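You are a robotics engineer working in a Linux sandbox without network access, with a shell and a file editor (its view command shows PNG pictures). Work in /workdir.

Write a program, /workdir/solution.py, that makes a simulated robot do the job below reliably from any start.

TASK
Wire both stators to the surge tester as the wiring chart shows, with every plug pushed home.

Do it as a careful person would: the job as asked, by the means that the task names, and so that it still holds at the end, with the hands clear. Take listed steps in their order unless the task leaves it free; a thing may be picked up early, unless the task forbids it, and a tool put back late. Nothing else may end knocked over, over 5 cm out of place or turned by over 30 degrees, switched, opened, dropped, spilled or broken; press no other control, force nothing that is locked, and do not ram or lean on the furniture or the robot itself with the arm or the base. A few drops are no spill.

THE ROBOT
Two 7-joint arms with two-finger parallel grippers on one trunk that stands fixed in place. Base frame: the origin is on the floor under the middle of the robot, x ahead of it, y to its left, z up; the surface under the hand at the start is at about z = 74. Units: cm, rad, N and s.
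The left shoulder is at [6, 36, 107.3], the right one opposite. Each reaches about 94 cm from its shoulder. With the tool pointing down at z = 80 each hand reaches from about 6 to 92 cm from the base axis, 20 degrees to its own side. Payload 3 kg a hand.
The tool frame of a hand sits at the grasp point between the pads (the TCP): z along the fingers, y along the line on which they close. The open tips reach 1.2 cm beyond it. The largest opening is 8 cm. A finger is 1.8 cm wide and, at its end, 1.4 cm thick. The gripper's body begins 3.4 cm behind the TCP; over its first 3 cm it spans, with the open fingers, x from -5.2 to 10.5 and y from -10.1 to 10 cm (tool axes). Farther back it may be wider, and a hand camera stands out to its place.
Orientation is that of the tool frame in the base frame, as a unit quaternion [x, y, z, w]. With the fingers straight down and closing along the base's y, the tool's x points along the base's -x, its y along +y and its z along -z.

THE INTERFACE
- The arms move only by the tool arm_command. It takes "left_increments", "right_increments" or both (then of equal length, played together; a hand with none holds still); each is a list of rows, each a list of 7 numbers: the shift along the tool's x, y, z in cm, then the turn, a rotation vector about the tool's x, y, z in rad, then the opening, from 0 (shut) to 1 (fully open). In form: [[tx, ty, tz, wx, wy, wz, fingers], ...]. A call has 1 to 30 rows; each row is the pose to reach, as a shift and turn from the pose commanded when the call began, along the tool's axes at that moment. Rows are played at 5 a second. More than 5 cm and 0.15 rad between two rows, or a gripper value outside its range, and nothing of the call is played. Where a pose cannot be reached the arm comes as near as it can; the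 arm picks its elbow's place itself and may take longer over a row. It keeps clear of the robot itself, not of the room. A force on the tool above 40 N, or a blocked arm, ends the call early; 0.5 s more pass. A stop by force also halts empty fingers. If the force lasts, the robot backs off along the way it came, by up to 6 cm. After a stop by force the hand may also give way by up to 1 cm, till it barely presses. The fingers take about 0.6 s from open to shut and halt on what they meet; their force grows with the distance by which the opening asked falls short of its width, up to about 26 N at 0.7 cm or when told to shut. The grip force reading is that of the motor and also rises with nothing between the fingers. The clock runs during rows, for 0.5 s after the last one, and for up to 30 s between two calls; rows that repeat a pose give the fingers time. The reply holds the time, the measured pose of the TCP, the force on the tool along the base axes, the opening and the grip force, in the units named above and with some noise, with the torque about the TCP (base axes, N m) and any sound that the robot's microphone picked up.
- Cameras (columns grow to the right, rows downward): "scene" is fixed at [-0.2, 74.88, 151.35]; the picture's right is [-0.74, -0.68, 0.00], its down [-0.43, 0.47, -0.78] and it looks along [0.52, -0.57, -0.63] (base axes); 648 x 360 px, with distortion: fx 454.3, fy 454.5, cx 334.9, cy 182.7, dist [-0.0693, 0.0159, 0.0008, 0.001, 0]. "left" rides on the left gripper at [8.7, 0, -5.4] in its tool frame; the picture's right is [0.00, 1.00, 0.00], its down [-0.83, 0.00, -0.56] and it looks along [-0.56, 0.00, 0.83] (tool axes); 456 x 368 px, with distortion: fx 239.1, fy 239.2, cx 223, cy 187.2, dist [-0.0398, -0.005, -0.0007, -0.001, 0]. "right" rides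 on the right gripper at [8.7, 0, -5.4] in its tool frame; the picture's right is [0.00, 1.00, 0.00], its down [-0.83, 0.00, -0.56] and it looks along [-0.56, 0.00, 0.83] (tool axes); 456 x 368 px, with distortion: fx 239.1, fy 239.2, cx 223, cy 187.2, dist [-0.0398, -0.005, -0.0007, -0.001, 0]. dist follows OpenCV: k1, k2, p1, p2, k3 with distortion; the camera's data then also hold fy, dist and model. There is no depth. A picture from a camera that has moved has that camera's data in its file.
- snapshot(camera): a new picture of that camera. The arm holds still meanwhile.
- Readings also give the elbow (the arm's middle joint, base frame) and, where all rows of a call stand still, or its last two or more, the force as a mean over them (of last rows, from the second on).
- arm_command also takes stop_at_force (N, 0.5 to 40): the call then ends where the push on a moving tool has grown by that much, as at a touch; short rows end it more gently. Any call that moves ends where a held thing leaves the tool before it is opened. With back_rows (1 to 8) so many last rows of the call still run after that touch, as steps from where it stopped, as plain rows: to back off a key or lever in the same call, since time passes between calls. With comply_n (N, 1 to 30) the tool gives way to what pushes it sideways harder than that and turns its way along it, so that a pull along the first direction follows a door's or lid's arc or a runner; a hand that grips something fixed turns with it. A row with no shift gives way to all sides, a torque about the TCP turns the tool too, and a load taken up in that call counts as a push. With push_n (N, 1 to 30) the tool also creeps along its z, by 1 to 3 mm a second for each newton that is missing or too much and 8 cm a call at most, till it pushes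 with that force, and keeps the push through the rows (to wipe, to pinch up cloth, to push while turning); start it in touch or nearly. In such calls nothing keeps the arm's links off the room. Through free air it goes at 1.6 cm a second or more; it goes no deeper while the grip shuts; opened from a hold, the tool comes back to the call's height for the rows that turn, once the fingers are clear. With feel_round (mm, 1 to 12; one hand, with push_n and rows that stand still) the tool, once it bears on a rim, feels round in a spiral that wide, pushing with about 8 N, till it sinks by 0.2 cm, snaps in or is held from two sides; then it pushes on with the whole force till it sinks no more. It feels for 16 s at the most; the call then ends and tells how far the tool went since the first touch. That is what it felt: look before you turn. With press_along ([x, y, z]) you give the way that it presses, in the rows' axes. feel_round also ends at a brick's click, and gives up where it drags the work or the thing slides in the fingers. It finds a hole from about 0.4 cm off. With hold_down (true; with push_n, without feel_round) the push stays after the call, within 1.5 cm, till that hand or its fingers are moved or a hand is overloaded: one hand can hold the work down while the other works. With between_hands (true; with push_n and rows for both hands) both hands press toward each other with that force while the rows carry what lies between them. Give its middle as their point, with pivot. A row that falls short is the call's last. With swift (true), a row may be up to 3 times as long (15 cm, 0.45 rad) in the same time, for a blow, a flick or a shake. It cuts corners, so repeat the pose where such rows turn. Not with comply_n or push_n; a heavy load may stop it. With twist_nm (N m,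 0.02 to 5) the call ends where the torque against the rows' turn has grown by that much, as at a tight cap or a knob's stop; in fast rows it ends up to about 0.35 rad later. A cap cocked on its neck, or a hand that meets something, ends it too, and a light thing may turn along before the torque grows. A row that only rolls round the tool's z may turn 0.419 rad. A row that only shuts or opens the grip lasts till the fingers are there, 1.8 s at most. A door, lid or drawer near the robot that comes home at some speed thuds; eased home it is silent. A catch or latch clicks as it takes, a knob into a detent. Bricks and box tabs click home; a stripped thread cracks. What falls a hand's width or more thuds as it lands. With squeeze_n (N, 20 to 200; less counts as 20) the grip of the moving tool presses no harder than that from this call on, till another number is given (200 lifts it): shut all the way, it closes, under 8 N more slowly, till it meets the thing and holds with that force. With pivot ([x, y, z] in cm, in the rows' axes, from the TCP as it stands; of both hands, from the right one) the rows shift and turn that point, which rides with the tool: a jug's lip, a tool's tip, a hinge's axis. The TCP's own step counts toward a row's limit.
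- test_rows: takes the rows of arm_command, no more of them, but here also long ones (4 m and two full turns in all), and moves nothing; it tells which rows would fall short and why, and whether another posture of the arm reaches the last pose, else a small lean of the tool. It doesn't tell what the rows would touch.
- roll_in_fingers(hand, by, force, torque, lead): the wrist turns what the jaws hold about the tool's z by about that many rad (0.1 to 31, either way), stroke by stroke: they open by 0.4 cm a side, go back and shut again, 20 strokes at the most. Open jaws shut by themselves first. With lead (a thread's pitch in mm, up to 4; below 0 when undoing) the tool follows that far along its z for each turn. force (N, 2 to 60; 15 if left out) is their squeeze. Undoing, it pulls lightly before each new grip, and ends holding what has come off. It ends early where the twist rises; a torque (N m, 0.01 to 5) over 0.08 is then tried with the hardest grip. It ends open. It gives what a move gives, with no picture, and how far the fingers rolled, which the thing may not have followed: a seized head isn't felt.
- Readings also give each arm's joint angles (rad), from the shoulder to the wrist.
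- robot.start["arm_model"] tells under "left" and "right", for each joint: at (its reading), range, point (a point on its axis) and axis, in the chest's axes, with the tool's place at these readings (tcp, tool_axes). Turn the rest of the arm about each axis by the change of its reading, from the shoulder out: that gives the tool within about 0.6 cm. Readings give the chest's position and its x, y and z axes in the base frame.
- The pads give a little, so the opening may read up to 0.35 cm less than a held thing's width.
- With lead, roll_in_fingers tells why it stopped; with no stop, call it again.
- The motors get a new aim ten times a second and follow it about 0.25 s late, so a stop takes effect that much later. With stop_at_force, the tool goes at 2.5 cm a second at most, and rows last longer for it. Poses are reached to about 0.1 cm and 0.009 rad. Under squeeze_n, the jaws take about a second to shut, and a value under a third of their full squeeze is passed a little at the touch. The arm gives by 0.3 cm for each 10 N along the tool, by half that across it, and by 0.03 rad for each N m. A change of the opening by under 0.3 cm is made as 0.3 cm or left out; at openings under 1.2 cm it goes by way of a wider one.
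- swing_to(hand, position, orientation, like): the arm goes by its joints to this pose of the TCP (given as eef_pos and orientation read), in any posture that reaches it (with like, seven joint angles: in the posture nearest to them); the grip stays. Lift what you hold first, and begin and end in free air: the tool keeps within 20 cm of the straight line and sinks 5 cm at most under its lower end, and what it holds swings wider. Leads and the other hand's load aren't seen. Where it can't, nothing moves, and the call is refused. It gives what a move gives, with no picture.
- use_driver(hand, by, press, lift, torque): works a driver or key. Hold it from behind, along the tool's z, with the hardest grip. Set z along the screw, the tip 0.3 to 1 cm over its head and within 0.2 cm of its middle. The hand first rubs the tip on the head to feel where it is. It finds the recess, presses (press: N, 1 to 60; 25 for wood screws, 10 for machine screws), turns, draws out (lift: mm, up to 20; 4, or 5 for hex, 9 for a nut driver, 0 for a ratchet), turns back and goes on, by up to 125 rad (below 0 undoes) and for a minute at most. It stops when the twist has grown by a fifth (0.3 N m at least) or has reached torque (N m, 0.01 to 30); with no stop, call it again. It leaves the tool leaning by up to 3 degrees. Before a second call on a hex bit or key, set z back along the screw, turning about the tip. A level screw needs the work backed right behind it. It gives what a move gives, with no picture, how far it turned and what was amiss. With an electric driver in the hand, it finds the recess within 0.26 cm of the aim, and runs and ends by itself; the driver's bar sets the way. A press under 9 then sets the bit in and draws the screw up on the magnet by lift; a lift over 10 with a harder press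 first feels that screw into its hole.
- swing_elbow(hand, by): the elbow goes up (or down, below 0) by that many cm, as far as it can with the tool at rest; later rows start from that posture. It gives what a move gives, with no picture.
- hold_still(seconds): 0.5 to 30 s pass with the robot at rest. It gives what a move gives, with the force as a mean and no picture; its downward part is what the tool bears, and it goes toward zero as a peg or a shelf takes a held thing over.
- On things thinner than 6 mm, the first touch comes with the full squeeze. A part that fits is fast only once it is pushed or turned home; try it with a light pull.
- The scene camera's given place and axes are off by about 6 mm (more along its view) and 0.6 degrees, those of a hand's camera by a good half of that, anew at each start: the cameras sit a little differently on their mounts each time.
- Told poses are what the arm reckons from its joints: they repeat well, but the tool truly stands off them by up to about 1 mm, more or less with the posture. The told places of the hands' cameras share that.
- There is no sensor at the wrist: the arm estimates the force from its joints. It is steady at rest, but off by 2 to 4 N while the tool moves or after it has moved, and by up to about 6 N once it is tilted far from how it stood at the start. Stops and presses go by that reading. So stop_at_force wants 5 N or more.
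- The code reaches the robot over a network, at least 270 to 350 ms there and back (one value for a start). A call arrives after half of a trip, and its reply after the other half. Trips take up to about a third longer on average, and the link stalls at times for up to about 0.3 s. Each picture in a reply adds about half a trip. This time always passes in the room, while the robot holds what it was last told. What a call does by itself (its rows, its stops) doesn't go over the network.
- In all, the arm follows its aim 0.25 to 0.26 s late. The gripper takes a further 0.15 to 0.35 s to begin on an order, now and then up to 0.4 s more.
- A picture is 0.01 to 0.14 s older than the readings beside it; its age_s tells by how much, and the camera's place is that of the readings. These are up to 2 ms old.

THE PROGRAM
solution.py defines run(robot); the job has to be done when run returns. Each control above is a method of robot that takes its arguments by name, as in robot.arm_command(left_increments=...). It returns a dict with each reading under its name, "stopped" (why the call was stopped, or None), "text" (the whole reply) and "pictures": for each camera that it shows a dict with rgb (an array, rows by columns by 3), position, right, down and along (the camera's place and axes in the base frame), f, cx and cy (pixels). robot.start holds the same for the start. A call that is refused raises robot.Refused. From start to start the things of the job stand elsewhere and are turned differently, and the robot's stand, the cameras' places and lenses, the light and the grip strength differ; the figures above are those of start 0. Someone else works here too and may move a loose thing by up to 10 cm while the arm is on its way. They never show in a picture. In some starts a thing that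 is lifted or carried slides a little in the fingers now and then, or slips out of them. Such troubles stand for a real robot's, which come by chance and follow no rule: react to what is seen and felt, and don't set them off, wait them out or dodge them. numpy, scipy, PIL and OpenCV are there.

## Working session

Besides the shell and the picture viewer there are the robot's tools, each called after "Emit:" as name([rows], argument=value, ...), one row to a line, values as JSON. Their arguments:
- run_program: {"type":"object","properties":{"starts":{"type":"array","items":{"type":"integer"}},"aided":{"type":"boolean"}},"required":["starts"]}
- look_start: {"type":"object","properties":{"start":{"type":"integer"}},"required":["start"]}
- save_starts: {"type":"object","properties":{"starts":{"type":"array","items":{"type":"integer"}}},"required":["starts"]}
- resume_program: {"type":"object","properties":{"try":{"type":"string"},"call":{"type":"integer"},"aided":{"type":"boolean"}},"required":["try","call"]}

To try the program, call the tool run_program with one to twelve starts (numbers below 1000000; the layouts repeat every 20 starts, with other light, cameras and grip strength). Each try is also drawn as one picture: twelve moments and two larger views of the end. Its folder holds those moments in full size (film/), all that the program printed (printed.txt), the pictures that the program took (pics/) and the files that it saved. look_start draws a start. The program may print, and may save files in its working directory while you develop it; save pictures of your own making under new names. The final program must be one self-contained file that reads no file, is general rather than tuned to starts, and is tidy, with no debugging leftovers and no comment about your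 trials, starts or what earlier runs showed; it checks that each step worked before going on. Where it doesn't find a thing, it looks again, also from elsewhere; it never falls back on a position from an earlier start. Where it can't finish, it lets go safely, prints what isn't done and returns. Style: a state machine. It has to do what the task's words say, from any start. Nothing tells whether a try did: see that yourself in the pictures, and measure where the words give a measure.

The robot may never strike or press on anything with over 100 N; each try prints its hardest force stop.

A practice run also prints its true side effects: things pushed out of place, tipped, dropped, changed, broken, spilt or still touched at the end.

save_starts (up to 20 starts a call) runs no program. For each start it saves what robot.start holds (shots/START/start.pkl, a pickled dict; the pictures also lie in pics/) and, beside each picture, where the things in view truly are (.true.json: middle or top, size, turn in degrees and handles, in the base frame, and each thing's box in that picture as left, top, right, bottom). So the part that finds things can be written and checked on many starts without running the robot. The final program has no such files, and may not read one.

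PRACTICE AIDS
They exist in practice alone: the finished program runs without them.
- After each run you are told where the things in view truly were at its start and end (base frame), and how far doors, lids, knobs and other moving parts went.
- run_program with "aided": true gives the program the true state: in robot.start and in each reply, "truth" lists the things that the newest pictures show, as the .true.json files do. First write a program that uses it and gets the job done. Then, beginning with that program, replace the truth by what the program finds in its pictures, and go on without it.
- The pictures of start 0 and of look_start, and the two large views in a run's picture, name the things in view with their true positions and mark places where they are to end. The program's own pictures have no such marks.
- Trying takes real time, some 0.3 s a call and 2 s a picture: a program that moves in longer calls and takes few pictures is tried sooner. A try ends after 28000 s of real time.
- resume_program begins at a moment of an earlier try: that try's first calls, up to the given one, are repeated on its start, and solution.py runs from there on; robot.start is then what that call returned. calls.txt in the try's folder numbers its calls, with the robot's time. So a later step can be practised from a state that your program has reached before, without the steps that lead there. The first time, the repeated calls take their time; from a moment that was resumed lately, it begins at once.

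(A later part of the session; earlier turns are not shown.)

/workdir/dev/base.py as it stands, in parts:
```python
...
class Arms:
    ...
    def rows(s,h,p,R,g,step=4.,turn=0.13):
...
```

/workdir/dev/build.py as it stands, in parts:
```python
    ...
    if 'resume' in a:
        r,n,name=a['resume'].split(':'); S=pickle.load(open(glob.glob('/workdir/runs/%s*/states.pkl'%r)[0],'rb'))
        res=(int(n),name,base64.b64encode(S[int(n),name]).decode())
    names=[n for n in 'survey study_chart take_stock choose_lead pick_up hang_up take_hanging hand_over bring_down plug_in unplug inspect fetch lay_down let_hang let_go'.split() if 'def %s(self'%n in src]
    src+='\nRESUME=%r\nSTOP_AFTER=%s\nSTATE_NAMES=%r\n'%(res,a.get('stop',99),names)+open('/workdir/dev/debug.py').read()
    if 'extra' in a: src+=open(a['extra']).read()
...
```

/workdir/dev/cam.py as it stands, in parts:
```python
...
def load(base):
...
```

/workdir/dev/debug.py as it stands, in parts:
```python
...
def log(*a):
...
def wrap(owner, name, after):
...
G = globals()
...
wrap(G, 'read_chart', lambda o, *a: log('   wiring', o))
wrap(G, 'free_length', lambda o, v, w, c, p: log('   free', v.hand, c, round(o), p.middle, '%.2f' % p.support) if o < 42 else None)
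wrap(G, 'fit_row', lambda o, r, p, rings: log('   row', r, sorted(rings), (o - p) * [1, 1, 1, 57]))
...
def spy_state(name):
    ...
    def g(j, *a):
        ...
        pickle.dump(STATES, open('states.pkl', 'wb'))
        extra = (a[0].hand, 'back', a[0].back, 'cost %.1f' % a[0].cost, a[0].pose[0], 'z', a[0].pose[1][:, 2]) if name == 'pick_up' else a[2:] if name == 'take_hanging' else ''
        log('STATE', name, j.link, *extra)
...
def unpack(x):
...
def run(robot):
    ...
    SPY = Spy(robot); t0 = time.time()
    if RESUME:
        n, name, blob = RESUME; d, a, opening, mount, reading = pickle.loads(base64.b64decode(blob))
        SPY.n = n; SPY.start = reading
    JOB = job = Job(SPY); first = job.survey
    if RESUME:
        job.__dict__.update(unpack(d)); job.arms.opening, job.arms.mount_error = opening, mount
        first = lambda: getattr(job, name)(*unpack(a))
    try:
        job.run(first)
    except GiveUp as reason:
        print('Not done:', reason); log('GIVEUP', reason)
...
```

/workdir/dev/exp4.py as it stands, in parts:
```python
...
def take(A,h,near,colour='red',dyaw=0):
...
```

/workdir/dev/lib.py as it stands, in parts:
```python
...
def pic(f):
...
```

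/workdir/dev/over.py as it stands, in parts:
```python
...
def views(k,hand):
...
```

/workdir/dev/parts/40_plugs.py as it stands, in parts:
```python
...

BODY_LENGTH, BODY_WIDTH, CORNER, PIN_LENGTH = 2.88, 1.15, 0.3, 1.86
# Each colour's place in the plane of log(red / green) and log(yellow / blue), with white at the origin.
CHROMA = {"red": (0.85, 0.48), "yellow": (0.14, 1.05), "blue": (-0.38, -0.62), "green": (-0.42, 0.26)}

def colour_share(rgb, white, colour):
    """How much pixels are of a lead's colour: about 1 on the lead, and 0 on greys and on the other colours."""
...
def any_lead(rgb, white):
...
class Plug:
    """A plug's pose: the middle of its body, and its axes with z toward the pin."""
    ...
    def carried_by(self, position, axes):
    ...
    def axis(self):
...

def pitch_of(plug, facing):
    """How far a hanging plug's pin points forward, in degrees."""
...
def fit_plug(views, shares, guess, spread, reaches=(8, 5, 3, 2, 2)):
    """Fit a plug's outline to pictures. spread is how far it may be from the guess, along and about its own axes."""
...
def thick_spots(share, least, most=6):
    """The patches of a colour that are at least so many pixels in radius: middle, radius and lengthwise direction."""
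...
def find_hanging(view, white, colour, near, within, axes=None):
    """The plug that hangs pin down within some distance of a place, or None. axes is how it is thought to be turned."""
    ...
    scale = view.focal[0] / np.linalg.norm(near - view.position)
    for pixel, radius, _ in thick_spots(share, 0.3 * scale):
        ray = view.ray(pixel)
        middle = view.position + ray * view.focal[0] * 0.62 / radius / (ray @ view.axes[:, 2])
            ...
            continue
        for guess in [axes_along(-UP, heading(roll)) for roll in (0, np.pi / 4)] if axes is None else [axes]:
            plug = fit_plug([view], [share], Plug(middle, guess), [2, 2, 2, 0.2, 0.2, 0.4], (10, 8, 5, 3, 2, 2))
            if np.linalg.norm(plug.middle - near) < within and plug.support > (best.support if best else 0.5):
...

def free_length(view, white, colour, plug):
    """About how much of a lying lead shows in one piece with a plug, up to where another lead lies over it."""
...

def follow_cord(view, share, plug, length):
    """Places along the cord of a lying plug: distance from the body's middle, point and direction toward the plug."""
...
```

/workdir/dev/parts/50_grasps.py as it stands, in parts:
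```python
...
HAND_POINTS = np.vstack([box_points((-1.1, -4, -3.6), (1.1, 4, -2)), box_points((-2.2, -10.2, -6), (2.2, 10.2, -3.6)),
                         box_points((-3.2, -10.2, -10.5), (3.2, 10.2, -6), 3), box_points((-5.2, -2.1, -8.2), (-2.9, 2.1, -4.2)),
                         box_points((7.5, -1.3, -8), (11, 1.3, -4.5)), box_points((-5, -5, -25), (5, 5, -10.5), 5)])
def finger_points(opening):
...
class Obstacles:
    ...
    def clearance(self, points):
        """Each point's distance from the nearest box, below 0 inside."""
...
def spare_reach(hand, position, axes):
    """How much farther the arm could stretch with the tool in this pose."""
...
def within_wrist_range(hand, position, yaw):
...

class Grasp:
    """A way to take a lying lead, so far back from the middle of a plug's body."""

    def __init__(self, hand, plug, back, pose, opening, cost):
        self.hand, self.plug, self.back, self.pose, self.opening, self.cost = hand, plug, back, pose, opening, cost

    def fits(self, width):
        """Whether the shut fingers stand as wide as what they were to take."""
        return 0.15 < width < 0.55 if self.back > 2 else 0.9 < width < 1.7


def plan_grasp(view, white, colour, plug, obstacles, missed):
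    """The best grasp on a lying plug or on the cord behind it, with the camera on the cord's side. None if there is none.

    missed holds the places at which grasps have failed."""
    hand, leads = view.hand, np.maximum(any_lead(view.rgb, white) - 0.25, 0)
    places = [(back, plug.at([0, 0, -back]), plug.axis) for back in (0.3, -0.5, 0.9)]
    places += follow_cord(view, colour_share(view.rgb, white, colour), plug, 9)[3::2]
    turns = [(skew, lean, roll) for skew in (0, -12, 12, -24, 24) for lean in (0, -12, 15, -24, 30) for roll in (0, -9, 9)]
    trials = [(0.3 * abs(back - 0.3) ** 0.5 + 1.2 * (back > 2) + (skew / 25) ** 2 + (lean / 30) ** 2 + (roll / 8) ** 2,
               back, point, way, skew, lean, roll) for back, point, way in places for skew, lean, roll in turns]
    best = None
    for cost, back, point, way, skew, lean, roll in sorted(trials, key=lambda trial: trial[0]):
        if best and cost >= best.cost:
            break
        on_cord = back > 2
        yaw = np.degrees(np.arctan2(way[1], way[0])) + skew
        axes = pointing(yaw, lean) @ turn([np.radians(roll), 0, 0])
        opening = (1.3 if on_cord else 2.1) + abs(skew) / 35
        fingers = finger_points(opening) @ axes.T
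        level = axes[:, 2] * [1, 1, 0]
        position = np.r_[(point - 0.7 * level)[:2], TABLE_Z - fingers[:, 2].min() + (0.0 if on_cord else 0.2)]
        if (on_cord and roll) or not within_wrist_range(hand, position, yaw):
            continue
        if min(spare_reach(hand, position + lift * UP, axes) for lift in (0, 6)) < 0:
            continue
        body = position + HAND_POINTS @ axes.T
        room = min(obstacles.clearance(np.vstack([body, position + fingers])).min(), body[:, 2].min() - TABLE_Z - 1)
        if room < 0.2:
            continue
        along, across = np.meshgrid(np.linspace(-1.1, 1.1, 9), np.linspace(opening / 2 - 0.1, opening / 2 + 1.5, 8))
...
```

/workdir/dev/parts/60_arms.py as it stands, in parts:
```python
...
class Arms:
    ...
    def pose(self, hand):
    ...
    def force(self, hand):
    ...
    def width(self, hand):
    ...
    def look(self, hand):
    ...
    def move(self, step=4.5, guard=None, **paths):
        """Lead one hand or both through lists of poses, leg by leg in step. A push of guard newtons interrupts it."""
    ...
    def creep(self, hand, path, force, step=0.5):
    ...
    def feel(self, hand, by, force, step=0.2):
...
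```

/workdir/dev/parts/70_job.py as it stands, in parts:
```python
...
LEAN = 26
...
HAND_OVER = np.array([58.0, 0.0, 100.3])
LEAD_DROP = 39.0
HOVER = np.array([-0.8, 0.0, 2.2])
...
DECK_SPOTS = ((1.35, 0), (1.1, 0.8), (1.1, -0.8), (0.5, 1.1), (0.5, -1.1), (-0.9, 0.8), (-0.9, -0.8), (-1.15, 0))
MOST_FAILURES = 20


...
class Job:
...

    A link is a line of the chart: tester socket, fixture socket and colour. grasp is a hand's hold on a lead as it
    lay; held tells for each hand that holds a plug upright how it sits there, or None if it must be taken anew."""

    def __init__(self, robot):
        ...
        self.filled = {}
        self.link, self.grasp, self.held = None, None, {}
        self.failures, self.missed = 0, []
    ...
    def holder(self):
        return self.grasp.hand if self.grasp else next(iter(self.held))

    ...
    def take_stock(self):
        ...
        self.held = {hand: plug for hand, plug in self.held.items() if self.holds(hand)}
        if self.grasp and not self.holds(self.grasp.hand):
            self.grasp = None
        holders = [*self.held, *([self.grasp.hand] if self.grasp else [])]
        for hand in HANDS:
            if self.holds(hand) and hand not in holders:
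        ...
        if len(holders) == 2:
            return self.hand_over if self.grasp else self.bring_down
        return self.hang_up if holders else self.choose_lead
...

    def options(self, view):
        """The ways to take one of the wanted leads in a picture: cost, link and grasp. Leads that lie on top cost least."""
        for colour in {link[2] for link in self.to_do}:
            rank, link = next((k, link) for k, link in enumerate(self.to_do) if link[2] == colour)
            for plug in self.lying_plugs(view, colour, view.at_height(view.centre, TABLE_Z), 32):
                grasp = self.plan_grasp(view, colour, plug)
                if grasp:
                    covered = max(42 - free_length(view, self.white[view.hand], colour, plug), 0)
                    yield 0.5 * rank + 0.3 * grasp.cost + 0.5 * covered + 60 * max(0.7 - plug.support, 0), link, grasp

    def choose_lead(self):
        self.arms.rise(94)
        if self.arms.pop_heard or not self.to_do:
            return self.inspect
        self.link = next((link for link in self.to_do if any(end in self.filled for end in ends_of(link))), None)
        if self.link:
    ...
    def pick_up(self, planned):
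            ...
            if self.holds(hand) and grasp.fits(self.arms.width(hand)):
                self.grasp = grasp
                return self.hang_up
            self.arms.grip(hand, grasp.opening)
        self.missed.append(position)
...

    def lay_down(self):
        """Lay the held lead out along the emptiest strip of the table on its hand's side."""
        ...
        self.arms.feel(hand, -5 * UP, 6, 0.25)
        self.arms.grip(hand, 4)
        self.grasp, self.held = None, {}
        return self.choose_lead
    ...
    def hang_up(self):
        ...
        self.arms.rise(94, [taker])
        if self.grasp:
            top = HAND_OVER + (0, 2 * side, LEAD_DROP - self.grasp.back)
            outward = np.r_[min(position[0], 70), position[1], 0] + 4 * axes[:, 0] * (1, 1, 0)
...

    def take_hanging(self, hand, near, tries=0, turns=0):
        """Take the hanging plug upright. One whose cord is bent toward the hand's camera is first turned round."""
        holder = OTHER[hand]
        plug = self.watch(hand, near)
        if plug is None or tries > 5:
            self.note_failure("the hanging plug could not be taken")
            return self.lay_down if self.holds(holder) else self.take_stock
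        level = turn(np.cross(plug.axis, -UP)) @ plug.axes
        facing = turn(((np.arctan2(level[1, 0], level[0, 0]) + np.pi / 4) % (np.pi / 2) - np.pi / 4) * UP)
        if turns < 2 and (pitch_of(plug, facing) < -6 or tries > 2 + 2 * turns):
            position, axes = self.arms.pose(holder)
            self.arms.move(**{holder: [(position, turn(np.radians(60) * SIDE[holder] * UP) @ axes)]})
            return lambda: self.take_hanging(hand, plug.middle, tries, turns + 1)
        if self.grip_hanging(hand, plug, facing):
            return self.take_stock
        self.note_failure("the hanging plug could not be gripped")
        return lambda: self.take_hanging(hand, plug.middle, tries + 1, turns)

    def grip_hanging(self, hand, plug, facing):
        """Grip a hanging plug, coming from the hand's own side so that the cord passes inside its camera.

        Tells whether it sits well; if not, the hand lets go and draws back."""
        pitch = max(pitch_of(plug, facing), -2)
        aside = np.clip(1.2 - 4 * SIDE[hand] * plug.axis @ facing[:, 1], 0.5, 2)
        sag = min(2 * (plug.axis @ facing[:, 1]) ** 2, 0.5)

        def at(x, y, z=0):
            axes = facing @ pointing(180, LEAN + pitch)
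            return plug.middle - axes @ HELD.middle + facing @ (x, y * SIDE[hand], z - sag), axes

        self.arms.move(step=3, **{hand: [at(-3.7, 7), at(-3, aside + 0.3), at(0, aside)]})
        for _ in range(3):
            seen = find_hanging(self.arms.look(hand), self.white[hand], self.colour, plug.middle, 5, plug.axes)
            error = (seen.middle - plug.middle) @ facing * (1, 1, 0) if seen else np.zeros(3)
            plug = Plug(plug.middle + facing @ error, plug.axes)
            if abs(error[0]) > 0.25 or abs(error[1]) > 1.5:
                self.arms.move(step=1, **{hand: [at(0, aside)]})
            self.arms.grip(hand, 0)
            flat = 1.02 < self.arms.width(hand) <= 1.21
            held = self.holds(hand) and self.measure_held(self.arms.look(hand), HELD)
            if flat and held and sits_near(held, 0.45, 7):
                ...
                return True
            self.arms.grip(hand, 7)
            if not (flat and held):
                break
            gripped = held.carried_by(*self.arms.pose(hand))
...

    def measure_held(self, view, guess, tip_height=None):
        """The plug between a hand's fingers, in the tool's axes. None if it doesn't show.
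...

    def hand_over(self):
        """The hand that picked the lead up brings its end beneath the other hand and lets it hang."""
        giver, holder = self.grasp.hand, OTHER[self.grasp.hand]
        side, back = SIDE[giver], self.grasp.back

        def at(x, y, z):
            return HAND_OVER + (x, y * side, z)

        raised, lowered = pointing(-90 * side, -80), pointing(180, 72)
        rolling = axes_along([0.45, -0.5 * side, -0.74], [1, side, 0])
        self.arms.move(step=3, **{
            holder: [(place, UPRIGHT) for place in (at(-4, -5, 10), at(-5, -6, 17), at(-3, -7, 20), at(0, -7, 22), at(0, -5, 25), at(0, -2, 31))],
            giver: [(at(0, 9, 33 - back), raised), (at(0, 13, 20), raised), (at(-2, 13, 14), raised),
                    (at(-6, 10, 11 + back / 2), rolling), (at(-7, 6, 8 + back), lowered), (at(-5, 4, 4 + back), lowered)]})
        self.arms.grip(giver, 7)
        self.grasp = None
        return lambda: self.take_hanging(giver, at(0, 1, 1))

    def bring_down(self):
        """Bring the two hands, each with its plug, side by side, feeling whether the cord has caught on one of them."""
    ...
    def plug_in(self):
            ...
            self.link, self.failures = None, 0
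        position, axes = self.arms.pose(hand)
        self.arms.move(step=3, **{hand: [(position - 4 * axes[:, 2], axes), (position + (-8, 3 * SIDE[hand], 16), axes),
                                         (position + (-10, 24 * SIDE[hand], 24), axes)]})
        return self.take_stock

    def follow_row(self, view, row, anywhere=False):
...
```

```bash
cd /workdir; cp -r dev/parts dev/parts_020; python3 - <<'E'
import re
def sub(f,a,b):
    s=open(f).read(); assert s.count(a)==1,(f,a,s.count(a)); open(f,'w').write(s.replace(a,b))
P='dev/parts/40_plugs.py'; G='dev/parts/50_grasps.py'; J='dev/parts/70_job.py'
sub(P,'''    for pixel, radius, _ in thick_spots(share, 0.3 * scale):
        ray = view.ray(pixel)''','''    for pixel, radius, lengthwise in thick_spots(share, 0.3 * scale):
        ray = view.ray(pixel)''')
sub(P,'''        for guess in [axes_along(-UP, heading(roll)) for roll in (0, np.pi / 4)] if axes is None else [axes]:
            plug = fit_plug(''','''        across = unit(np.cross(ray, view.ray(pixel + lengthwise)))
        guesses = [axes_along(axis, heading(roll)) for axis in (-UP, across * across[2] - UP) for roll in (0, np.pi / 4)]
        for guess in guesses if axes is None else [axes]:
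            plug = fit_plug(''')
s=open(P).read(); a=s.index('def free_length'); b=s.index('def follow_cord')
s=s[:a]+'''def free_part(view, white, colour, plug):
    """About how much of a lying lead shows in one piece with a plug, and the colours of all that this piece touches."""
    step = 0.1
    grid = level_grid([*plug.middle[:2], TABLE_Z + 0.3], 24, 24, step)
    shares = {name: view.sample(grid, colour_share(view.rgb, white, name)) for name in COLOURS}
    labels, _ = ndimage.label(shares[colour] > 0.2, np.ones((3, 3)))
    piece = (labels == labels[len(grid) // 2, len(grid) // 2]).astype(np.uint8)
    edges, _ = cv2.findContours(piece, cv2.RETR_LIST, cv2.CHAIN_APPROX_NONE)
    around = cv2.dilate(piece, np.ones((11, 11))) > 0
    touched = {name for name in COLOURS if name == colour or (shares[name][around] > 0.35).sum() > 8}
    return sum(cv2.arcLength(edge, True) for edge in edges) * step / 2, touched


'''+s[b:]
open(P,'w').write(s)

s=open(G).read(); a=s.index('class Grasp:')
s=s[:a]+'''class Grasp:
    """A way to take hold of a lying lead: by a plug, or by the cord behind it so as to draw the plug back into the open."""

    def __init__(self, hand, plug, on_cord, pose, opening, cost):
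        self.hand, self.plug, self.on_cord, self.pose, self.opening, self.cost = hand, plug, on_cord, pose, opening, cost

    def fits(self, width):
        """Whether the shut fingers stand as wide as what they were to take."""
        return 0.15 < width < 0.55 if self.on_cord else 0.9 < width < 1.7


def plan_grasp(view, white, colour, plug, obstacles, missed):
    """The best grasp on a lying plug or on the cord behind it, with the camera on the cord's side. None if there is none.

    missed holds the places at which grasps have failed."""
    hand, leads = view.hand, np.maximum(any_lead(view.rgb, white) - 0.25, 0)

    def crowding(point, way, length, near, far):
        along, across = np.meshgrid(np.linspace(-length, length, 17), np.linspace(near, far, 8))
        return max(view.sample(point + along[..., None] * way + side * across[..., None] * np.cross(UP, way), leads).mean()
                   for side in (1, -1))

    places = [(back, plug.at([0, 0, -back]), plug.axis) for back in (0.3, -0.5, 0.9)]
    places += follow_cord(view, colour_share(view.rgb, white, colour), plug, 14)[3::2]
    turns = [(skew, lean, roll) for skew in (0, -12, 12, -24, 24) for lean in (0, -12, 15, -24, 30) for roll in (0, -9, 9)]
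    trials = [(0.3 * abs(back - 0.3) ** 0.5 + 1.5 * (back > 2) + (skew / 25) ** 2 + (lean / 30) ** 2 + (roll / 8) ** 2,
               back > 2, point, way, skew, lean, roll) for back, point, way in places for skew, lean, roll in turns]
    best = None
    for cost, on_cord, point, way, skew, lean, roll in sorted(trials, key=lambda trial: trial[0]):
        if best and cost >= best.cost:
            break
        yaw = np.degrees(np.arctan2(way[1], way[0])) + skew
        axes = pointing(yaw, lean) @ turn([np.radians(roll), 0, 0])
        opening = (1.3 if on_cord else 2.1) + abs(skew) / 35
        fingers = finger_points(opening) @ axes.T
        level = axes[:, 2] * [1, 1, 0]
        position = np.r_[(point - 0.7 * level)[:2], TABLE_Z - fingers[:, 2].min() + (0.0 if on_cord else 0.2)]
        stops = [position, position + drawing_back(axes)] if on_cord else [position]
        if (on_cord and roll) or not within_wrist_range(hand, position, yaw):
            continue
        if min(spare_reach(hand, stop + lift * UP, axes) for stop in stops for lift in (0, 6)) < 0:
            continue
        body = HAND_POINTS @ axes.T
        room = min(position[2] + body[:, 2].min() - TABLE_Z - 1,
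                   *(obstacles.clearance(stop + np.vstack([body, fingers])).min() for stop in stops))
        if room < 0.2:
            continue
        cost += 35 * crowding(point, heading(np.radians(yaw)), 1.1, opening / 2 - 0.1, opening / 2 + 1.5)
        cost += 35 * crowding(point, way, 2.5, 0.5, 1.1) if on_cord else 0
        cost += 4 * max(1.5 - room, 0) + 3 * sum(np.linalg.norm(position - place) < 1.5 for place in missed)
        if not best or cost < best.cost:
            best = Grasp(hand, plug, on_cord, (position, axes), opening, cost)
    return best


def drawing_back(axes):
    """The shift by which a hand that holds a lying cord draws its plug back."""
    return 7 * unit(axes[:, 0] * (1, 1, 0))
'''
open(G,'w').write(s)

s=open(J).read()
a=s.index('    def options(self, view):'); b=s.index('    def choose_lead(self):')
s=s[:a]+'''    def options(self, view):
        """The ways to take one of the wanted leads in a picture: cost, link and grasp.

        The chart's order costs least, but of leads that cross, the one on top goes first."""
        links = {link[2]: link for link in reversed(self.to_do)}
        found = [(colour, grasp, *free_part(view, self.white[view.hand], colour, plug)) for colour in links
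                 for plug in self.lying_plugs(view, colour, view.at_height(view.centre, TABLE_Z), 32)
                 if (grasp := self.plan_grasp(view, colour, plug))]
        for colour, grasp, length, touched in found:
            rank = min(self.to_do.index(links[name]) for name in touched & set(links))
            covered = min(max(free for name, _, free, _ in found if name in touched), 42) - length
            doubt = max(0.7 - grasp.plug.support, 0)
            yield 1.5 * rank + 0.3 * grasp.cost + 0.5 * max(covered, 0) + 60 * doubt, links[colour], grasp

'''+s[b:]
open(J,'w').write(s)
sub(J,'''                self.grasp = grasp
                return self.hang_up
''','''                self.lifter = None if grasp.on_cord else hand
                return (lambda: self.draw_back(hand)) if grasp.on_cord else self.hang_up
''')
sub(J,'''    def lay_down(self):''','''    def draw_back(self, hand):
        """Draw a cord back along the table, so that its plug comes away from what it lay against."""
        position, axes = self.arms.pose(hand)
        end = position + drawing_back(axes)
        self.arms.creep(hand, [(position + 1.2 * UP, axes), (end + 1.2 * UP, axes), (end + 0.6 * UP, axes)], 10)
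        self.arms.grip(hand, 1.3)
        self.missed.append(position)
        self.note_failure("a plug could not be brought into the open")
        return self.choose_lead

    def lay_down(self):''')
sub(J,'''        self.arms.grip(hand, 4)
        self.grasp, self.held = None, {}''','''        self.arms.grip(hand, 7)
        self.lifter, self.held = None, {}''')
sub(J,'''grasp is a hand's hold on a lead as it
    lay; held tells''','''lifter is the hand that holds a plug as it
    lay; held tells''')
sub(J,'self.link, self.grasp, self.held = None, None, {}','self.link, self.lifter, self.held = None, None, {}')
sub(J,'return self.grasp.hand if self.grasp else next(iter(self.held))','return self.lifter or next(iter(self.held))')
sub(J,'''        if self.grasp and not self.holds(self.grasp.hand):
            self.grasp = None
        holders = [*self.held, *([self.grasp.hand] if self.grasp else [])]
''','''        if self.lifter and not self.holds(self.lifter):
            self.lifter = None
        holders = [hand for hand in HANDS if hand in self.held or hand == self.lifter]
''')
sub(J,'return self.hand_over if self.grasp else self.bring_down','return self.hand_over if self.lifter else self.bring_down')
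sub(J,'''        if self.grasp:
            top = HAND_OVER + (0, 2 * side, LEAD_DROP - self.grasp.back)''','''        if self.lifter:
            top = HAND_OVER + (0, 2 * side, LEAD_DROP)''')
sub(J,'LEAD_DROP = 39.0','LEAD_DROP = 38.7')
s=open(J).read()
a=s.index('    def take_hanging(self'); b=s.index('    def measure_held(self')
s=s[:a]+'''    def take_hanging(self, hand, near, tries=0, turns=0):
        """Take the hanging plug upright. One whose cord is bent toward the hand's camera is first turned round."""
        holder = OTHER[hand]
        plug = tries < 8 and self.watch(hand, near)
        if not plug:
            self.note_failure("the hanging plug could not be taken")
            return self.lay_down if self.holds(holder) else self.take_stock
        level = turn(np.cross(plug.axis, -UP)) @ plug.axes
        facing = turn(((np.arctan2(level[1, 0], level[0, 0]) + np.pi / 4) % (np.pi / 2) - np.pi / 4) * UP)
        if turns <= tries and pitch_of(plug, facing) < -9:
            position, axes = self.arms.pose(holder)
            self.arms.move(**{holder: [(position, turn(np.radians(60) * SIDE[holder] * (-1) ** turns * UP) @ axes)]})
            return lambda: self.take_hanging(hand, plug.middle, turns, turns + 1)
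        if self.grip_hanging(hand, plug, facing):
            return self.take_stock
        self.note_failure("the hanging plug could not be gripped")
        return lambda: self.take_hanging(hand, plug.middle, tries + 1, turns)

    def grip_hanging(self, hand, plug, facing):
        """Grip a hanging plug, coming from the hand's own side so that the cord passes inside its camera.

        Tells whether it sits well; if not, the hand pulls a bent cord straight, lets go and draws back."""
        pitch = np.clip(pitch_of(plug, facing), -2, 40)
        aside = np.clip(1.2 - 4 * SIDE[hand] * plug.axis @ facing[:, 1], 0.5, 2)
        sag = min(2 * (plug.axis @ facing[:, 1]) ** 2, 0.5)
        bend = np.degrees(np.arccos(-plug.axis[2]))

        def at(x, y, z=0):
            axes = facing @ pointing(180, LEAN + pitch)
            return plug.middle - axes @ HELD.middle + facing @ (x, y * SIDE[hand], z - sag), axes

        self.arms.move(step=3, **{hand: [at(-3.7, 7), at(-3, aside + 0.3), at(0, aside)]})
        for _ in range(3):
            seen = find_hanging(self.arms.look(hand), self.white[hand], self.colour, plug.middle, 5, plug.axes)
            error = (seen.middle - plug.middle) @ facing * (1, 1, 0) if seen else np.zeros(3)
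            plug = Plug(plug.middle + facing @ error, plug.axes)
            if abs(error[0]) > 0.25 or abs(error[1]) > 1.5:
                self.arms.move(step=1, **{hand: [at(0, aside)]})
            self.arms.grip(hand, 0)
            flat = 1.02 < self.arms.width(hand) <= 1.21
            held = self.holds(hand) and self.measure_held(self.arms.look(hand), HELD)
            if flat and held and sits_near(held, 0.45, 7):
                self.held[hand] = held
                return True
            if bend > 18 and self.holds(hand):
                pitch = -0.3 * pitch
                self.arms.move(step=1, **{hand: [at(0, aside)]})
                self.tug(hand, 1.5 + bend / 18)
                break
            self.arms.grip(hand, 7)
            if not (flat and held):
                break
            gripped = held.carried_by(*self.arms.pose(hand))
            plug.middle = gripped.middle - aside * SIDE[hand] * facing[:, 1] + sag * UP
            pitch = max(pitch_of(gripped, facing), -2)
            self.arms.move(step=1, **{hand: [at(0, aside)]})
        self.arms.move(step=3, **{hand: [at(-3, aside), at(-4, 5), at(-11, 5, 1)]})
        return False

    def tug(self, hand, by):
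        """Pull the bends out of the hanging cord, gently, and let its plug go."""
        self.arms.feel(hand, -by * UP, 5, 0.25)
        self.arms.grip(hand, 7)

'''+s[b:]
a=s.index('    def hand_over(self'); b=s.index('    def bring_down(self')
s=s[:a]+'''    def hand_over(self):
        """The hand that picked the lead up brings its end beneath the other hand and lets it hang."""
        giver, holder, side = self.lifter, OTHER[self.lifter], SIDE[self.lifter]

        def at(x, y, z):
            return HAND_OVER + (x, y * side, z)

        raised, lowered = pointing(-90 * side, -80), pointing(180, 72)
        rolling = axes_along([0.45, -0.5 * side, -0.74], [1, side, 0])
        self.arms.move(step=3, **{
            holder: [(at(*place), UPRIGHT) for place in ((-4, -5, 10), (-5, -6, 17), (-3, -7, 20), (0, -7, 22), (0, -5, 25), (0, -2, 31))],
            giver: [(at(0, 9, 32.7), raised), (at(0, 13, 20), raised), (at(-2, 13, 14), raised), (at(-6, 10, 11.2), rolling),
                    (at(-7, 6, 8.3), lowered), (at(-5, 4, 4.3), lowered),
                    (at(-5, 5, 3), turn((-np.radians(COUNTER) * side, 0, 0)) @ lowered)]})
        self.tug(giver, TUG)
        self.lifter = None
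        return lambda: self.take_hanging(giver, at(0, 1, 1))

'''+s[b:]
s=s.replace('MOST_FAILURES = 20','MOST_FAILURES = 20\nCOUNTER, TUG = 15, 3')
open(J,'w').write(s)
sub(J,'''        self.arms.grip(hand, 7)
        del self.held[hand]
        self.arms.move(step=3, **{hand: [at(-3, 2, 3), at(-4, 6, 3), at(-11, 6, 4)]})''','''        self.tug(hand, TUG)
        del self.held[hand]
        self.arms.move(step=3, **{hand: [at(-3, 2, 1), at(-4, 6, 1), at(-11, 6, 4)]})''')
sub(J,'''        position, axes = self.arms.pose(hand)
        self.arms.move(step=3, **{hand: [(position - 4 * axes[:, 2], axes), (position + (-8, 3 * SIDE[hand], 16), axes),
                                         (position + (-10, 24 * SIDE[hand], 24), axes)]})
        return self.take_stock
''','''        return lambda: self.withdraw(hand, self.arms.pose(hand))

    def withdraw(self, hand, start, tries=0):
        """Draw the empty hand out from among the cords. If a loop has caught on it, slacken that and slip out of it."""
        (position, axes), side = start, SIDE[hand]
        path = [(position - 4 * axes[:, 2], axes), (position + (-9, 3 * side, 19), axes), (position + (-10, 24 * side, 24), axes)]
        height = self.arms.pose(hand)[0][2]
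        if self.arms.creep(hand, [pose for pose in path[:-1] if pose[0][2] > height] + path[-1:], 9, 1.6):
            return self.take_stock
        self.note_failure("a cord caught on a hand")
        self.slip_out(hand, tries)
        return lambda: self.withdraw(hand, start, tries + 1)

    def slip_out(self, hand, tries):
        """Point the fingers the way that a caught loop pulls, a little differently at each try, and back out of it."""
        position, axes = self.arms.pose(hand)
        pull = unit(self.arms.force(hand) - 2 * UP)
        way = unit(pull + 0.4 * min(tries, 1) * heading(2.4 * tries))
        axes = turn(np.cross(UPRIGHT[:, 2], way)) @ UPRIGHT
        self.arms.move(step=1.5, **{hand: [(position + 3 * pull, axes)]})
        self.arms.creep(hand, [(position - 8 * axes[:, 2], axes)], 9, 1)
''')
D='dev/debug.py'
sub(D,"wrap(G, 'free_length', lambda o, v, w, c, p: log('   free', v.hand, c, round(o), p.middle, '%.2f' % p.support) if o < 42 else None)",
 "wrap(G, 'free_part', lambda o, v, w, c, p: log('   free', v.hand, c, round(o[0]), o[1] - {c}, p.middle, '%.2f' % p.support) if o[0] < 42 or len(o[1]) > 1 else None)")
sub(D,"'back', a[0].back,","'back', int(a[0].on_cord),")
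sub(D,'''    if RESUME:
        n, name, blob = RESUME; d, a, opening, mount, reading = pickle.loads(base64.b64decode(blob))
        SPY.n = n; SPY.start = reading
''','''    if RESUME:
        loaded = [(n, name, pickle.loads(base64.b64decode(blob))) for n, name, blob in RESUME]
        n, name, (d, a, opening, mount, reading) = min(loaded, key=lambda x: abs(x[2][4]['t'] - robot.start.get('t', 0)))
        SPY.n = n; SPY.start = robot.start if 'left_eef_pos' in robot.start else reading
''')
sub(D,'''        first = lambda: getattr(job, name)(*unpack(a))
''','''        first = lambda: getattr(job, name)(*unpack(a))
        if getattr(job, 'grasp', None): job.lifter = job.grasp.hand
        if 'FIRST' in G: first = G['FIRST'](job, n) or first
''')
B='dev/build.py'
sub(B,'''        r,n,name=a['resume'].split(':'); S=pickle.load(open(glob.glob('/workdir/runs/%s*/states.pkl'%r)[0],'rb'))
        res=(int(n),name,base64.b64encode(S[int(n),name]).decode())
''','''        res=[]
        for item in a['resume'].split(','):
            r,n,name=item.split(':'); S=pickle.load(open(glob.glob('/workdir/runs/%s*/states.pkl'%r)[0],'rb'))
            res.append((int(n),name,base64.b64encode(S[int(n),name]).decode()))
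''')
sub(B,'lay_down let_hang','lay_down draw_back withdraw let_hang')
E
python3 dev/build.py final; python3 dev/names.py | grep -v "unused local" | grep -v "\[\]"; cat dev/lib.py dev/over.py dev/t_free.py | head -70; grep -n "STATE hand_over\|STATE take_stock" runs/020_start20/log.txt | head -3;  grep -n "STATE hand_over" runs/020_start30/log.txt | head -5
```

```text
unused globals ['run']
import glob,json,numpy as np
from PIL import Image, ImageDraw
src=''.join(open(f).read() for f in sorted(glob.glob('/workdir/dev/parts/*.py')))
exec(compile(src,'parts','exec'))
def pic(f):
    f=f[:-4] if f.endswith('.png') else f
    d=json.load(open(f+'.json')); d['rgb']=np.array(Image.open(f+'.png').convert('RGB')); return d
np.set_printoptions(precision=3,suppress=True,linewidth=160)
def draw_plug(v,plug,size=70,zoom=4):
    c=v.project(plug.middle); x0,y0=int(c[0]-size/2),int(c[1]-size/2)
    im=Image.fromarray(v.rgb.astype(np.uint8)).crop((x0,y0,x0+size,y0+size)).resize((size*zoom,)*2,Image.BICUBIC); d=ImageDraw.Draw(im)
    loc,_=outline(v,plug)
    for p in list(v.project(plug.at(loc)))+[v.project(plug.tip)]:
        x,y=(p[0]-x0+.5)*zoom,(p[1]-y0+.5)*zoom; d.ellipse([x-1,y-1,x+1,y+1],fill=(0,255,255))
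    return np.array(im)
def sheet(tiles,out,cols):
    h=max(t.shape[0] for t in tiles); w=max(t.shape[1] for t in tiles)
    o=np.zeros((h*((len(tiles)+cols-1)//cols),w*cols,3),np.uint8)
    for k,t in enumerate(tiles): o[k//cols*h:k//cols*h+t.shape[0],k%cols*w:k%cols*w+t.shape[1]]=t
    Image.fromarray(o).save(out)
ERR0={'left':np.array([-0.032,0.148,0.109,0.0004,0.001,0.003]),'right':np.array([0.051,-0.28,0.533,-0.004,0.002,0.006])}
from lib import *
import pickle
ROWS=pickle.load(open('/workdir/dev/rows20.pkl','rb'))
def views(k,hand):
    d=glob.glob('/workdir/runs/01[78]_start%d'%k)[0]
    fs=sorted(glob.glob(d+'/pics/*_%s.png'%hand))[-3:]
    return [View(pic(f),hand) for f in fs]
def topmap(k,hand,v,step=0.12):
    c=np.r_[ROWS[k][0][:2],74.3]+(-4,35*SIDE[hand],0)
    g=level_grid(c,26,17,step); return np.clip(v.sample(g)[::-1,::-1]*1.15,0,255).astype(np.uint8)
if __name__=='__main__':
  for part in (0,1):
    tiles=[]
    for k in range(10*part,10*part+10):
        for h in HANDS:
            t=topmap(k,h,views(k,h)[0],0.14).copy(); cv2.putText(t,'%d %s'%(k,h),(3,14),0,0.5,(255,255,255),1); tiles.append(t)
    sheet(tiles,'/workdir/dev/o%d.png'%part,7)
from over import *
def free_length(view, white, colour, plug):
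    step = 0.1
    grid = level_grid([*plug.middle[:2], TABLE_Z + 0.3], 24, 24, step)
    share = view.sample(grid, colour_share(view.rgb, white, colour))
    out=[]
    for level in (0.12,0.2,0.28,0.36):
        labels, _ = ndimage.label(share > level, np.ones((3, 3)))
        own = labels == labels[len(grid) // 2, len(grid) // 2]
        out.append(round(max(cv2.arcLength(c, True) for c in cv2.findContours(own.astype(np.uint8), cv2.RETR_LIST, cv2.CHAIN_APPROX_NONE)[0]) * step / 2))
    return out
def white_of(k,h,v):
    g=v.rgb[100:300].reshape(-1,3); t=np.median(g,0); return t*np.array([0.97,1.0,1.09])
if __name__=='__main__':
  for k in range(20):
    for h in HANDS:
        v=views(k,h)[0]; w=white_of(k,h,v); s=''
        for c in COLOURS:
            ps=[p for p in find_lying(v,w,c,v.at_height(v.centre,74),32) if abs(p.middle[1]-ROWS[k][0][1])>17 and p.middle[0]<ROWS[k][0][0]+14]
            s+=' %s'%c[0]+''.join(str(free_length(v,w,c,p)).replace(' ','') for p in sorted(ps,key=lambda p:p.middle[0]))
        print(k,h[0],s)
51:58 116 STATE take_stock (0, 0, 'red')
52:59 118 STATE hand_over (0, 0, 'red')
67:72 142 STATE take_stock (0, 0, 'red')
51:55 110 STATE hand_over (0, 0, 'red')
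153:144 278 STATE hand_over (2, 1, 'yellow')
235:218 427 STATE hand_over (4, 2, 'blue')
317:293 578 STATE hand_over (1, 4, 'red')
468:432 828 STATE hand_over (5, 6, 'blue')
```

```bash
cd /workdir; cat > dev/ed.py <<'E'
P='/workdir/dev/parts/40_plugs.py'; G='/workdir/dev/parts/50_grasps.py'; A='/workdir/dev/parts/60_arms.py'; J='/workdir/dev/parts/70_job.py'; D='/workdir/dev/debug.py'; S='/workdir/dev/parts/30_sockets.py'
def sub(f,a,b):
    s=open(f).read(); assert s.count(a)==1,(f,a,s.count(a)); open(f,'w').write(s.replace(a,b))
def span(f,a,b,new):
    s=open(f).read(); assert s.count(a)==1,(a,s.count(a)); i=s.index(a); j=s.index(b,i+1); open(f,'w').write(s[:i]+new+s[j:])
E
cd dev; python3 - <<'E'
from ed import *
span(J,'    def take_hanging(self','        pitch = np.clip(pitch_of','''    def take_hanging(self, hand, near, tries=0, turns=0):
        """Take the hanging plug upright. One whose cord is bent toward the hand's camera is first turned round."""
        holder = OTHER[hand]
        plug = tries < 6 and self.watch(hand, near)
        if plug and pitch_of(plug, facing_of(plug)) < -9:
            position, axes = self.arms.pose(holder)
            self.arms.move(**{holder: [(position, turn(np.radians(60) * SIDE[holder] * (-1) ** turns * UP) @ axes)]})
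            plug, turns = self.watch(hand, plug.middle), turns + 1
        if not plug:
            self.note_failure("the hanging plug could not be taken")
            return self.lay_down if self.holds(holder) else self.take_stock
        if self.grip_hanging(hand, plug):
            return self.take_stock
        self.note_failure("the hanging plug could not be gripped")
        return lambda: self.take_hanging(hand, plug.middle, tries + 1, turns)

    def grip_hanging(self, hand, plug):
        """Grip a hanging plug, coming from the hand's own side so that the cord passes inside its camera.

        Tells whether it sits well; if not, the hand pulls a bent cord straight, lets go and draws back."""
        facing = facing_of(plug)
''')
sub(P,'def pitch_of(plug, facing):','''def facing_of(plug):
    """The level axes, nearest to those of the base, in which the flats of a hanging plug lie square."""
    level = turn(np.cross(plug.axis, -UP)) @ plug.axes
    return turn(((np.arctan2(level[1, 0], level[0, 0]) + np.pi / 4) % (np.pi / 2) - np.pi / 4) * UP)


def pitch_of(plug, facing):''')
E
cat > t_opt.py <<'E'
from over import *
from t_free import white_of
from pics import table
import sys,types
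CH=pickle.load(open('/workdir/dev/charts20.pkl','rb'))
W=[(0,0,'red'),(1,4,'red'),(2,1,'yellow'),(3,5,'yellow'),(4,2,'blue'),(5,6,'blue'),(6,3,'green'),(7,7,'green')]
def job_at(run,key):
    S=pickle.load(open(glob.glob('/workdir/runs/%s*/states.pkl'%run)[0],'rb')); d,a,o,m,r=pickle.loads(S[key])
    j=Job(types.SimpleNamespace(start=r)); j.__dict__.update(d); j.arms.mount_error=m; return j
def view_at(run,j,call,hand):
    return View(pic(table(run)[call]),hand,j.arms.mount_error[hand])
if __name__=='__main__':
  for run,key,calls in (('020_start25',(703,'choose_lead'),(705,706)),('020_start30',(270,'choose_lead'),(272,273))):
    j=job_at(run,key)
    for c,h in zip(calls,HANDS):
        for cost,link,g in j.options(view_at(run,j,c,h)): print(run,h,round(cost,1),link,g.on_cord,round(g.cost,1),g.pose[0],'back %.1f'%np.linalg.norm(g.pose[0]-g.plug.middle))
  j=job_at('020_start25',(706,'pick_up'))
  for c in (708,743):
    v=view_at('020_start25',j,c,'left')
    for p in j.lying_plugs(v,'green',v.at_height(v.centre,74),12):
        g=j.plan_grasp(v,'green',p); print(c,p.middle,g.on_cord,round(g.cost,1),'back %.1f'%np.linalg.norm(g.pose[0]-g.plug.middle))
  j=job_at('020_start30',(341,'take_hanging'))
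  for c in (343,347,354,361,374,381,388,298,312):
    v=view_at('020_start30',j,c,'left'); p=find_hanging(v,j.white['left'],'red',np.array([62,0,101.]),5); print(c,p and (p.middle,p.axis,round(p.support,2)))
E
python3 t_opt.py; python3 -c "
import pickle;print(pickle.load(open('rows20.pkl','rb'))[0], pickle.load(open('charts20.pkl','rb'))[0])"
```

```text
020_start25 left 0.9 (7, 7, 'green') True 2.9 [76.167 31.103 75.392] back 10.3
020_start30 left 2.3 (6, 3, 'green') False 0.0 [54.098 25.047 75.4  ] back 0.8
020_start30 left 0.0 (6, 3, 'green') False 0.0 [50.168 25.066 75.4  ] back 0.8
020_start30 left 0.7 (1, 4, 'red') True 2.3 [37.337 36.173 75.2  ] back 7.5
020_start30 left 0.7 (1, 4, 'red') True 2.2 [39.579 34.593 75.2  ] back 6.5
020_start30 right 2.2 (6, 3, 'green') False 1.4 [ 31.388 -28.163  75.4  ] back 0.9
020_start30 right 8.4 (6, 3, 'green') False 0.5 [ 35.238 -29.713  75.4  ] back 1.1
020_start30 right 3.0 (5, 6, 'blue') False 0.0 [ 65.524 -26.685  75.4  ] back 0.8
020_start30 right 3.0 (5, 6, 'blue') False 0.0 [ 61.648 -25.726  75.4  ] back 0.8
020_start30 right 7.0 (3, 5, 'yellow') False 0.0 [ 41.526 -23.162  75.4  ] back 0.9
020_start30 right 1.5 (3, 5, 'yellow') False 0.0 [ 45.369 -24.152  75.4  ] back 0.9
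708 [67.6   25.729 74.65 ] True 2.9 back 9.3
708 [69.271 24.627 74.714] True 2.4 back 9.5
743 [55.282 21.181 74.64 ] True 2.5 back 11.5
743 [57.131 21.537 74.733] True 2.5 back 10.3
343 (array([ 62.155,  -0.145, 101.01 ]), array([ 0.596,  0.039, -0.802]), np.float64(0.9))
347 (array([ 61.859,  -0.048, 101.264]), array([ 0.589,  0.055, -0.806]), np.float64(0.92))
354 (array([ 61.905,  -0.072, 101.235]), array([ 0.589,  0.06 , -0.806]), np.float64(0.94))
361 (array([ 61.894,  -0.06 , 101.222]), array([ 0.589,  0.061, -0.806]), np.float64(0.93))
374 (array([ 61.892,  -0.071, 101.227]), array([ 0.591,  0.055, -0.805]), np.float64(0.96))
381 (array([ 61.89 ,  -0.084, 101.235]), array([ 0.588,  0.06 , -0.806]), np.float64(0.96))
388 (array([ 61.854,  -0.008, 101.257]), array([ 0.59 ,  0.049, -0.806]), np.float64(0.91))
298 (array([ 60.618,   2.824, 101.685]), array([ 0.363,  0.558, -0.746]), np.float64(0.97))
312 (array([ 58.934,   2.679, 101.413]), array([ 0.288,  0.544, -0.788]), np.float64(0.98))
(array([59.00572044,  0.24929052, 79.        ,  0.        ]), array([ 5.08298472e+01, -8.12239003e-01,  8.00000000e+01,  1.30899694e-02])) (array([7.090e+01, 3.958e+01, 3.200e-02]), np.float32(0.5676982))
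```

```bash
cd /workdir/dev; python3 - <<'E'
from ed import *
sub(J,"for name in touched & set(links))","for name, _, _, others in found if colour in others)")
E
cat > t_opt2.py <<'E'
from t_opt import *
for k in range(20):
    j=Job(types.SimpleNamespace(start={'left_gripper_width':8,'right_gripper_width':8})); j.wiring=W; j.chart=CH[k][0]; s=''
    for h in HANDS:
        v=views(k,h)[0]; j.white[h]=white_of(k,h,v); j.rows[h]=dict(zip(SOCKETS,ROWS[k]))
        o=sorted(j.options(v),key=lambda x:x[0]); seen=[]
        for c,l,g in o:
            if l[2] not in seen: seen.append(l[2]); s+=' %s%.1f%s'%(l[2][0],c,'c' if g.on_cord else '')
        s+='  |'
    print(k,s)
E
time python3 t_opt2.py
```

```text
0  r0.0 y0.0 b6.0 g9.0  | r0.0 g3.0 y4.6c b6.1  |
1  y0.0 r0.0 g6.0 b6.0  | r0.0 y3.0 b6.0 g9.0  |
2  r0.0 y0.7 b6.0 g7.0  | y0.0 r0.0 b6.0 g9.0  |
3  r0.0 y3.0 b6.0 g9.0  | y0.0 r0.0 b6.0 g9.0  |
4  r0.0 g3.0 y3.4 b6.0  | b0.0 y3.0 r5.1c g9.0  |
5  r0.0 y3.4 b6.0 g12.0  | r0.0 y0.0 b6.0 g9.0  |
6  r0.0 y3.0 b6.0 g9.0  | r0.0 y3.0 b6.0 g9.0  |
7  r0.0 g3.0 b6.0 y7.9  | r0.0 y0.0 b6.0 g9.0  |
8  y0.0 r0.0 b6.0 g9.0  | r0.0 g3.0 y5.5 b6.0  |
9  r0.0 y3.0 b6.0 g9.0  | y0.0 b0.6c r6.0c g9.0  |
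10  y3.0 g6.0 b10.4  | r0.0 y3.0 g3.8 b6.0  |
11  r0.0 b2.8 y3.0 g9.0  | r0.0 y3.0 b6.0 g9.0  |
12  r0.0 y4.6 b6.0 g10.0  | b0.0 r0.0 y3.0 g9.0  |
13  r0.0 y3.0 b6.0 g13.5  | r0.0 y3.0 b6.0 g9.0  |
14  r0.0 y3.0 g6.0 b16.0  | r0.0 g3.0 b6.0 y7.3  |
15  r0.0 y3.0 b6.0 g7.1  | r0.0 g3.0 b6.0 y7.3  |
16  y0.0 r0.0 b6.1 g9.0  | r0.0 y3.0 b6.0 g9.0  |
17  y0.0 r0.0 b6.0 g9.0  | r0.0 y3.0 b6.0 g9.0  |
18  r0.0 y3.0 g6.0 b6.0  | r0.0 y0.0 b6.0 g9.0  |
19  r0.0 y0.3 b6.0 g14.9  | r0.0 y3.0 b6.0 g9.0  |
real	0m59.080s
user	0m53.906s
sys	0m6.186s
```

```bash
cd /workdir/dev; python3 - <<'E'
from ed import *
span(P,'def free_part','def follow_cord','''def free_part(view, white, colour, plug):
    """About how much of a lying lead shows in one piece with a plug, and its colour with those of leads that cross it."""
    step = 0.1
    grid = level_grid([*plug.middle[:2], TABLE_Z + 0.3], 24, 24, step)
    shares = {name: view.sample(grid, colour_share(view.rgb, white, name)) for name in COLOURS}
    labels, _ = ndimage.label(shares[colour] > 0.2, np.ones((3, 3)))
    piece = (labels == labels[len(grid) // 2, len(grid) // 2]).astype(np.uint8)
    edges, _ = cv2.findContours(piece, cv2.RETR_LIST, cv2.CHAIN_APPROX_NONE)
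    length = sum(cv2.arcLength(edge, True) for edge in edges) * step / 2
    around = cv2.dilate(piece, np.ones((13, 13))) > cv2.dilate(piece, np.ones((3, 3)))
    crossing = {name for name in COLOURS if length < WHOLE_LEAD and (shares[name][around] > 0.35).sum() > 8}
    return min(length, WHOLE_LEAD), crossing | {colour}


''')
sub(P,'BODY_LENGTH, BODY_WIDTH, CORNER, PIN_LENGTH = 2.88, 1.15, 0.3, 1.86\n','BODY_LENGTH, BODY_WIDTH, CORNER, PIN_LENGTH = 2.88, 1.15, 0.3, 1.86\nWHOLE_LEAD = 42.0\n')
span(J,'        for colour, grasp, length, touched in found:','    def choose_lead','''        for colour, grasp, length, crossing in found:
            rank = min(self.to_do.index(links[name]) for name, _, _, others in found if colour in others)
            covered = max(free for name, _, free, _ in found if name in crossing) - length
            doubt = max(0.7 - grasp.plug.support, 0)
            yield 1.5 * rank + 0.3 * grasp.cost + 0.5 * covered + 60 * doubt, links[colour], grasp

''')
sub(D,'if o[0] < 42 or len(o[1]) > 1 else','if o[0] < 42 else')
E
python3 t_opt2.py
```

```text
0  r0.0 y3.0 b6.0 g9.0  | r0.0 g3.0 y4.6c b6.1  |
1  r0.0 y3.0 b6.0 g9.0  | r0.0 y3.0 b6.0 g9.0  |
2  r0.0 y3.7 b6.0 g7.0  | r0.0 y3.0 b6.0 g9.0  |
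3  r0.0 y3.0 b6.0 g9.0  | r0.0 y3.0 b6.0 g9.0  |
4  r0.0 y3.4 b6.0 g9.0  | b0.0 y3.0 r5.1c g9.0  |
5  r0.0 y3.4 b6.0 g12.0  | r0.0 y3.0 b6.0 g9.0  |
6  r0.0 y3.0 b6.0 g9.0  | r0.0 y3.0 b6.0 g9.0  |
7  r0.0 g3.0 b6.0 y7.9  | r0.0 y3.0 b6.0 g9.0  |
8  r0.0 y3.0 b6.0 g9.0  | r0.0 g3.0 y5.5 b6.0  |
9  r0.0 y3.0 b6.0 g9.0  | y0.0 b0.6c r6.0c g9.0  |
10  y3.0 g6.0 b10.4  | r0.0 y3.0 g3.8 b6.0  |
11  r0.0 b2.8 y3.0 g9.0  | r0.0 y3.0 b6.0 g9.0  |
12  r0.0 y4.6 b6.0 g13.0  | r0.0 y3.0 b6.0 g9.0  |
13  r0.0 y3.0 b6.0 g16.5  | r0.0 y3.0 b6.0 g9.0  |
14  r0.0 y3.0 g6.0 b16.0  | r0.0 g3.0 b6.0 y7.3  |
15  r0.0 y3.0 b6.0 g7.1  | r0.0 g3.0 b6.0 y7.3  |
16  r0.0 y3.0 b6.1 g9.0  | r0.0 y3.0 b6.0 g9.0  |
17  r0.0 y3.0 b6.0 g9.0  | r0.0 y3.0 b6.0 g9.0  |
18  r0.0 y3.0 b6.0 g9.0  | r0.0 y3.0 b6.0 g9.0  |
19  r0.0 y3.3 b6.0 g14.9  | r0.0 y3.0 b6.0 g9.0  |
```

```bash
cd /workdir; cat > dev/x_stop.py <<'E'

def _stop(j, *a): raise GiveUp('practice stop')
Job.plug_in = _stop
E
python3 dev/build.py resume=020_start20:59:hand_over,020_start30:55:hand_over extra=dev/x_stop.py
```

```text
(no output)
```

Emit:
resume_program(try="020_start20", call=59, aided=true)

```text
start 20: the program ran to its end; ended at 247 s after 82 calls; force stops 0; side effects: surge plug1a is still touched; surge lead red1 is still touched; picture: runs/021_start20/film.png
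truly, at the start (base frame, cm): red test lead middle [33.2, 33.9, 74.3]; red plug middle [36.8, 22.9, 74.6], turned 128.0 degrees; red plug middle [40.3, 24.7, 74.6], turned 133.0 degrees; red test lead middle [56.0, -35.0, 74.3]; red plug middle [54.0, -23.6, 74.6], turned 92.0 degrees; red plug middle [58.1, -23.6, 74.6], turned 93.0 degrees; yellow test lead middle [49.2, -39.1, 74.3]; yellow plug middle [46.7, -27.8, 74.6], turned 154.0 degrees; yellow plug middle [49.7, -27.5, 74.6], turned 97.0 degrees; yellow test lead middle [63.1, 32.5, 74.3]; yellow plug middle [61.3, 21.0, 74.6], turned 96.0 degrees; yellow plug middle [65.3, 21.1, 74.6], turned 88.0 degrees; blue test lead middle [72.8, -32.7, 74.3]; blue plug middle [68.2, -22.0, 74.6], turned 97.0 degrees; blue plug middle [72.1, -21.1, 74.6], turned 108.0 degrees; blue test lead middle [47.6, 33.0, 74.3]
truly, at the end (base frame, cm): red test lead middle [33.2, 33.9, 74.3]; red plug middle [36.8, 22.9, 74.6], turned 128.0 degrees; red plug middle [40.3, 24.7, 74.6], turned 133.0 degrees; red test lead middle [60.5, 2.4, 119.1]; red plug middle [60.5, 1.3, 99.3], turned -77.0 degrees; yellow test lead middle [49.2, -39.1, 74.3]; yellow plug middle [46.7, -27.8, 74.6], turned 154.0 degrees; yellow plug middle [49.7, -27.5, 74.6], turned 97.0 degrees; yellow test lead middle [63.1, 32.5, 74.3]; yellow plug middle [61.3, 21.0, 74.6], turned 96.0 degrees; yellow plug middle [65.3, 21.1, 74.6], turned 88.0 degrees; blue test lead middle [72.8, -32.7, 74.3]; blue plug middle [68.2, -22.0, 74.6], turned 97.0 degrees; blue plug middle [72.1, -21.1, 74.6], turned 108.0 degrees; blue test lead middle [47.6, 33.0, 74.3]; blue plug middle [45.9, 21.5, 74.6], turned 83.0 degrees
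Traceback (most recent call last):
  File "solution.py", line 1550, in run
    job.run(first)
    ~~~~~~~^^^^^^^
  File "solution.py", line 871, in run
    state = state()
  File "solution.py", line 1528, in g
    return f(j, *a)
  File "solution.py", line 1050, in lay_down
    view, yaw = self.overview[hand], -90 * SIDE[hand]
                ~~~~~~~~~~~~~^^^^^^
KeyError: 'left'

filled 0 real 188
```

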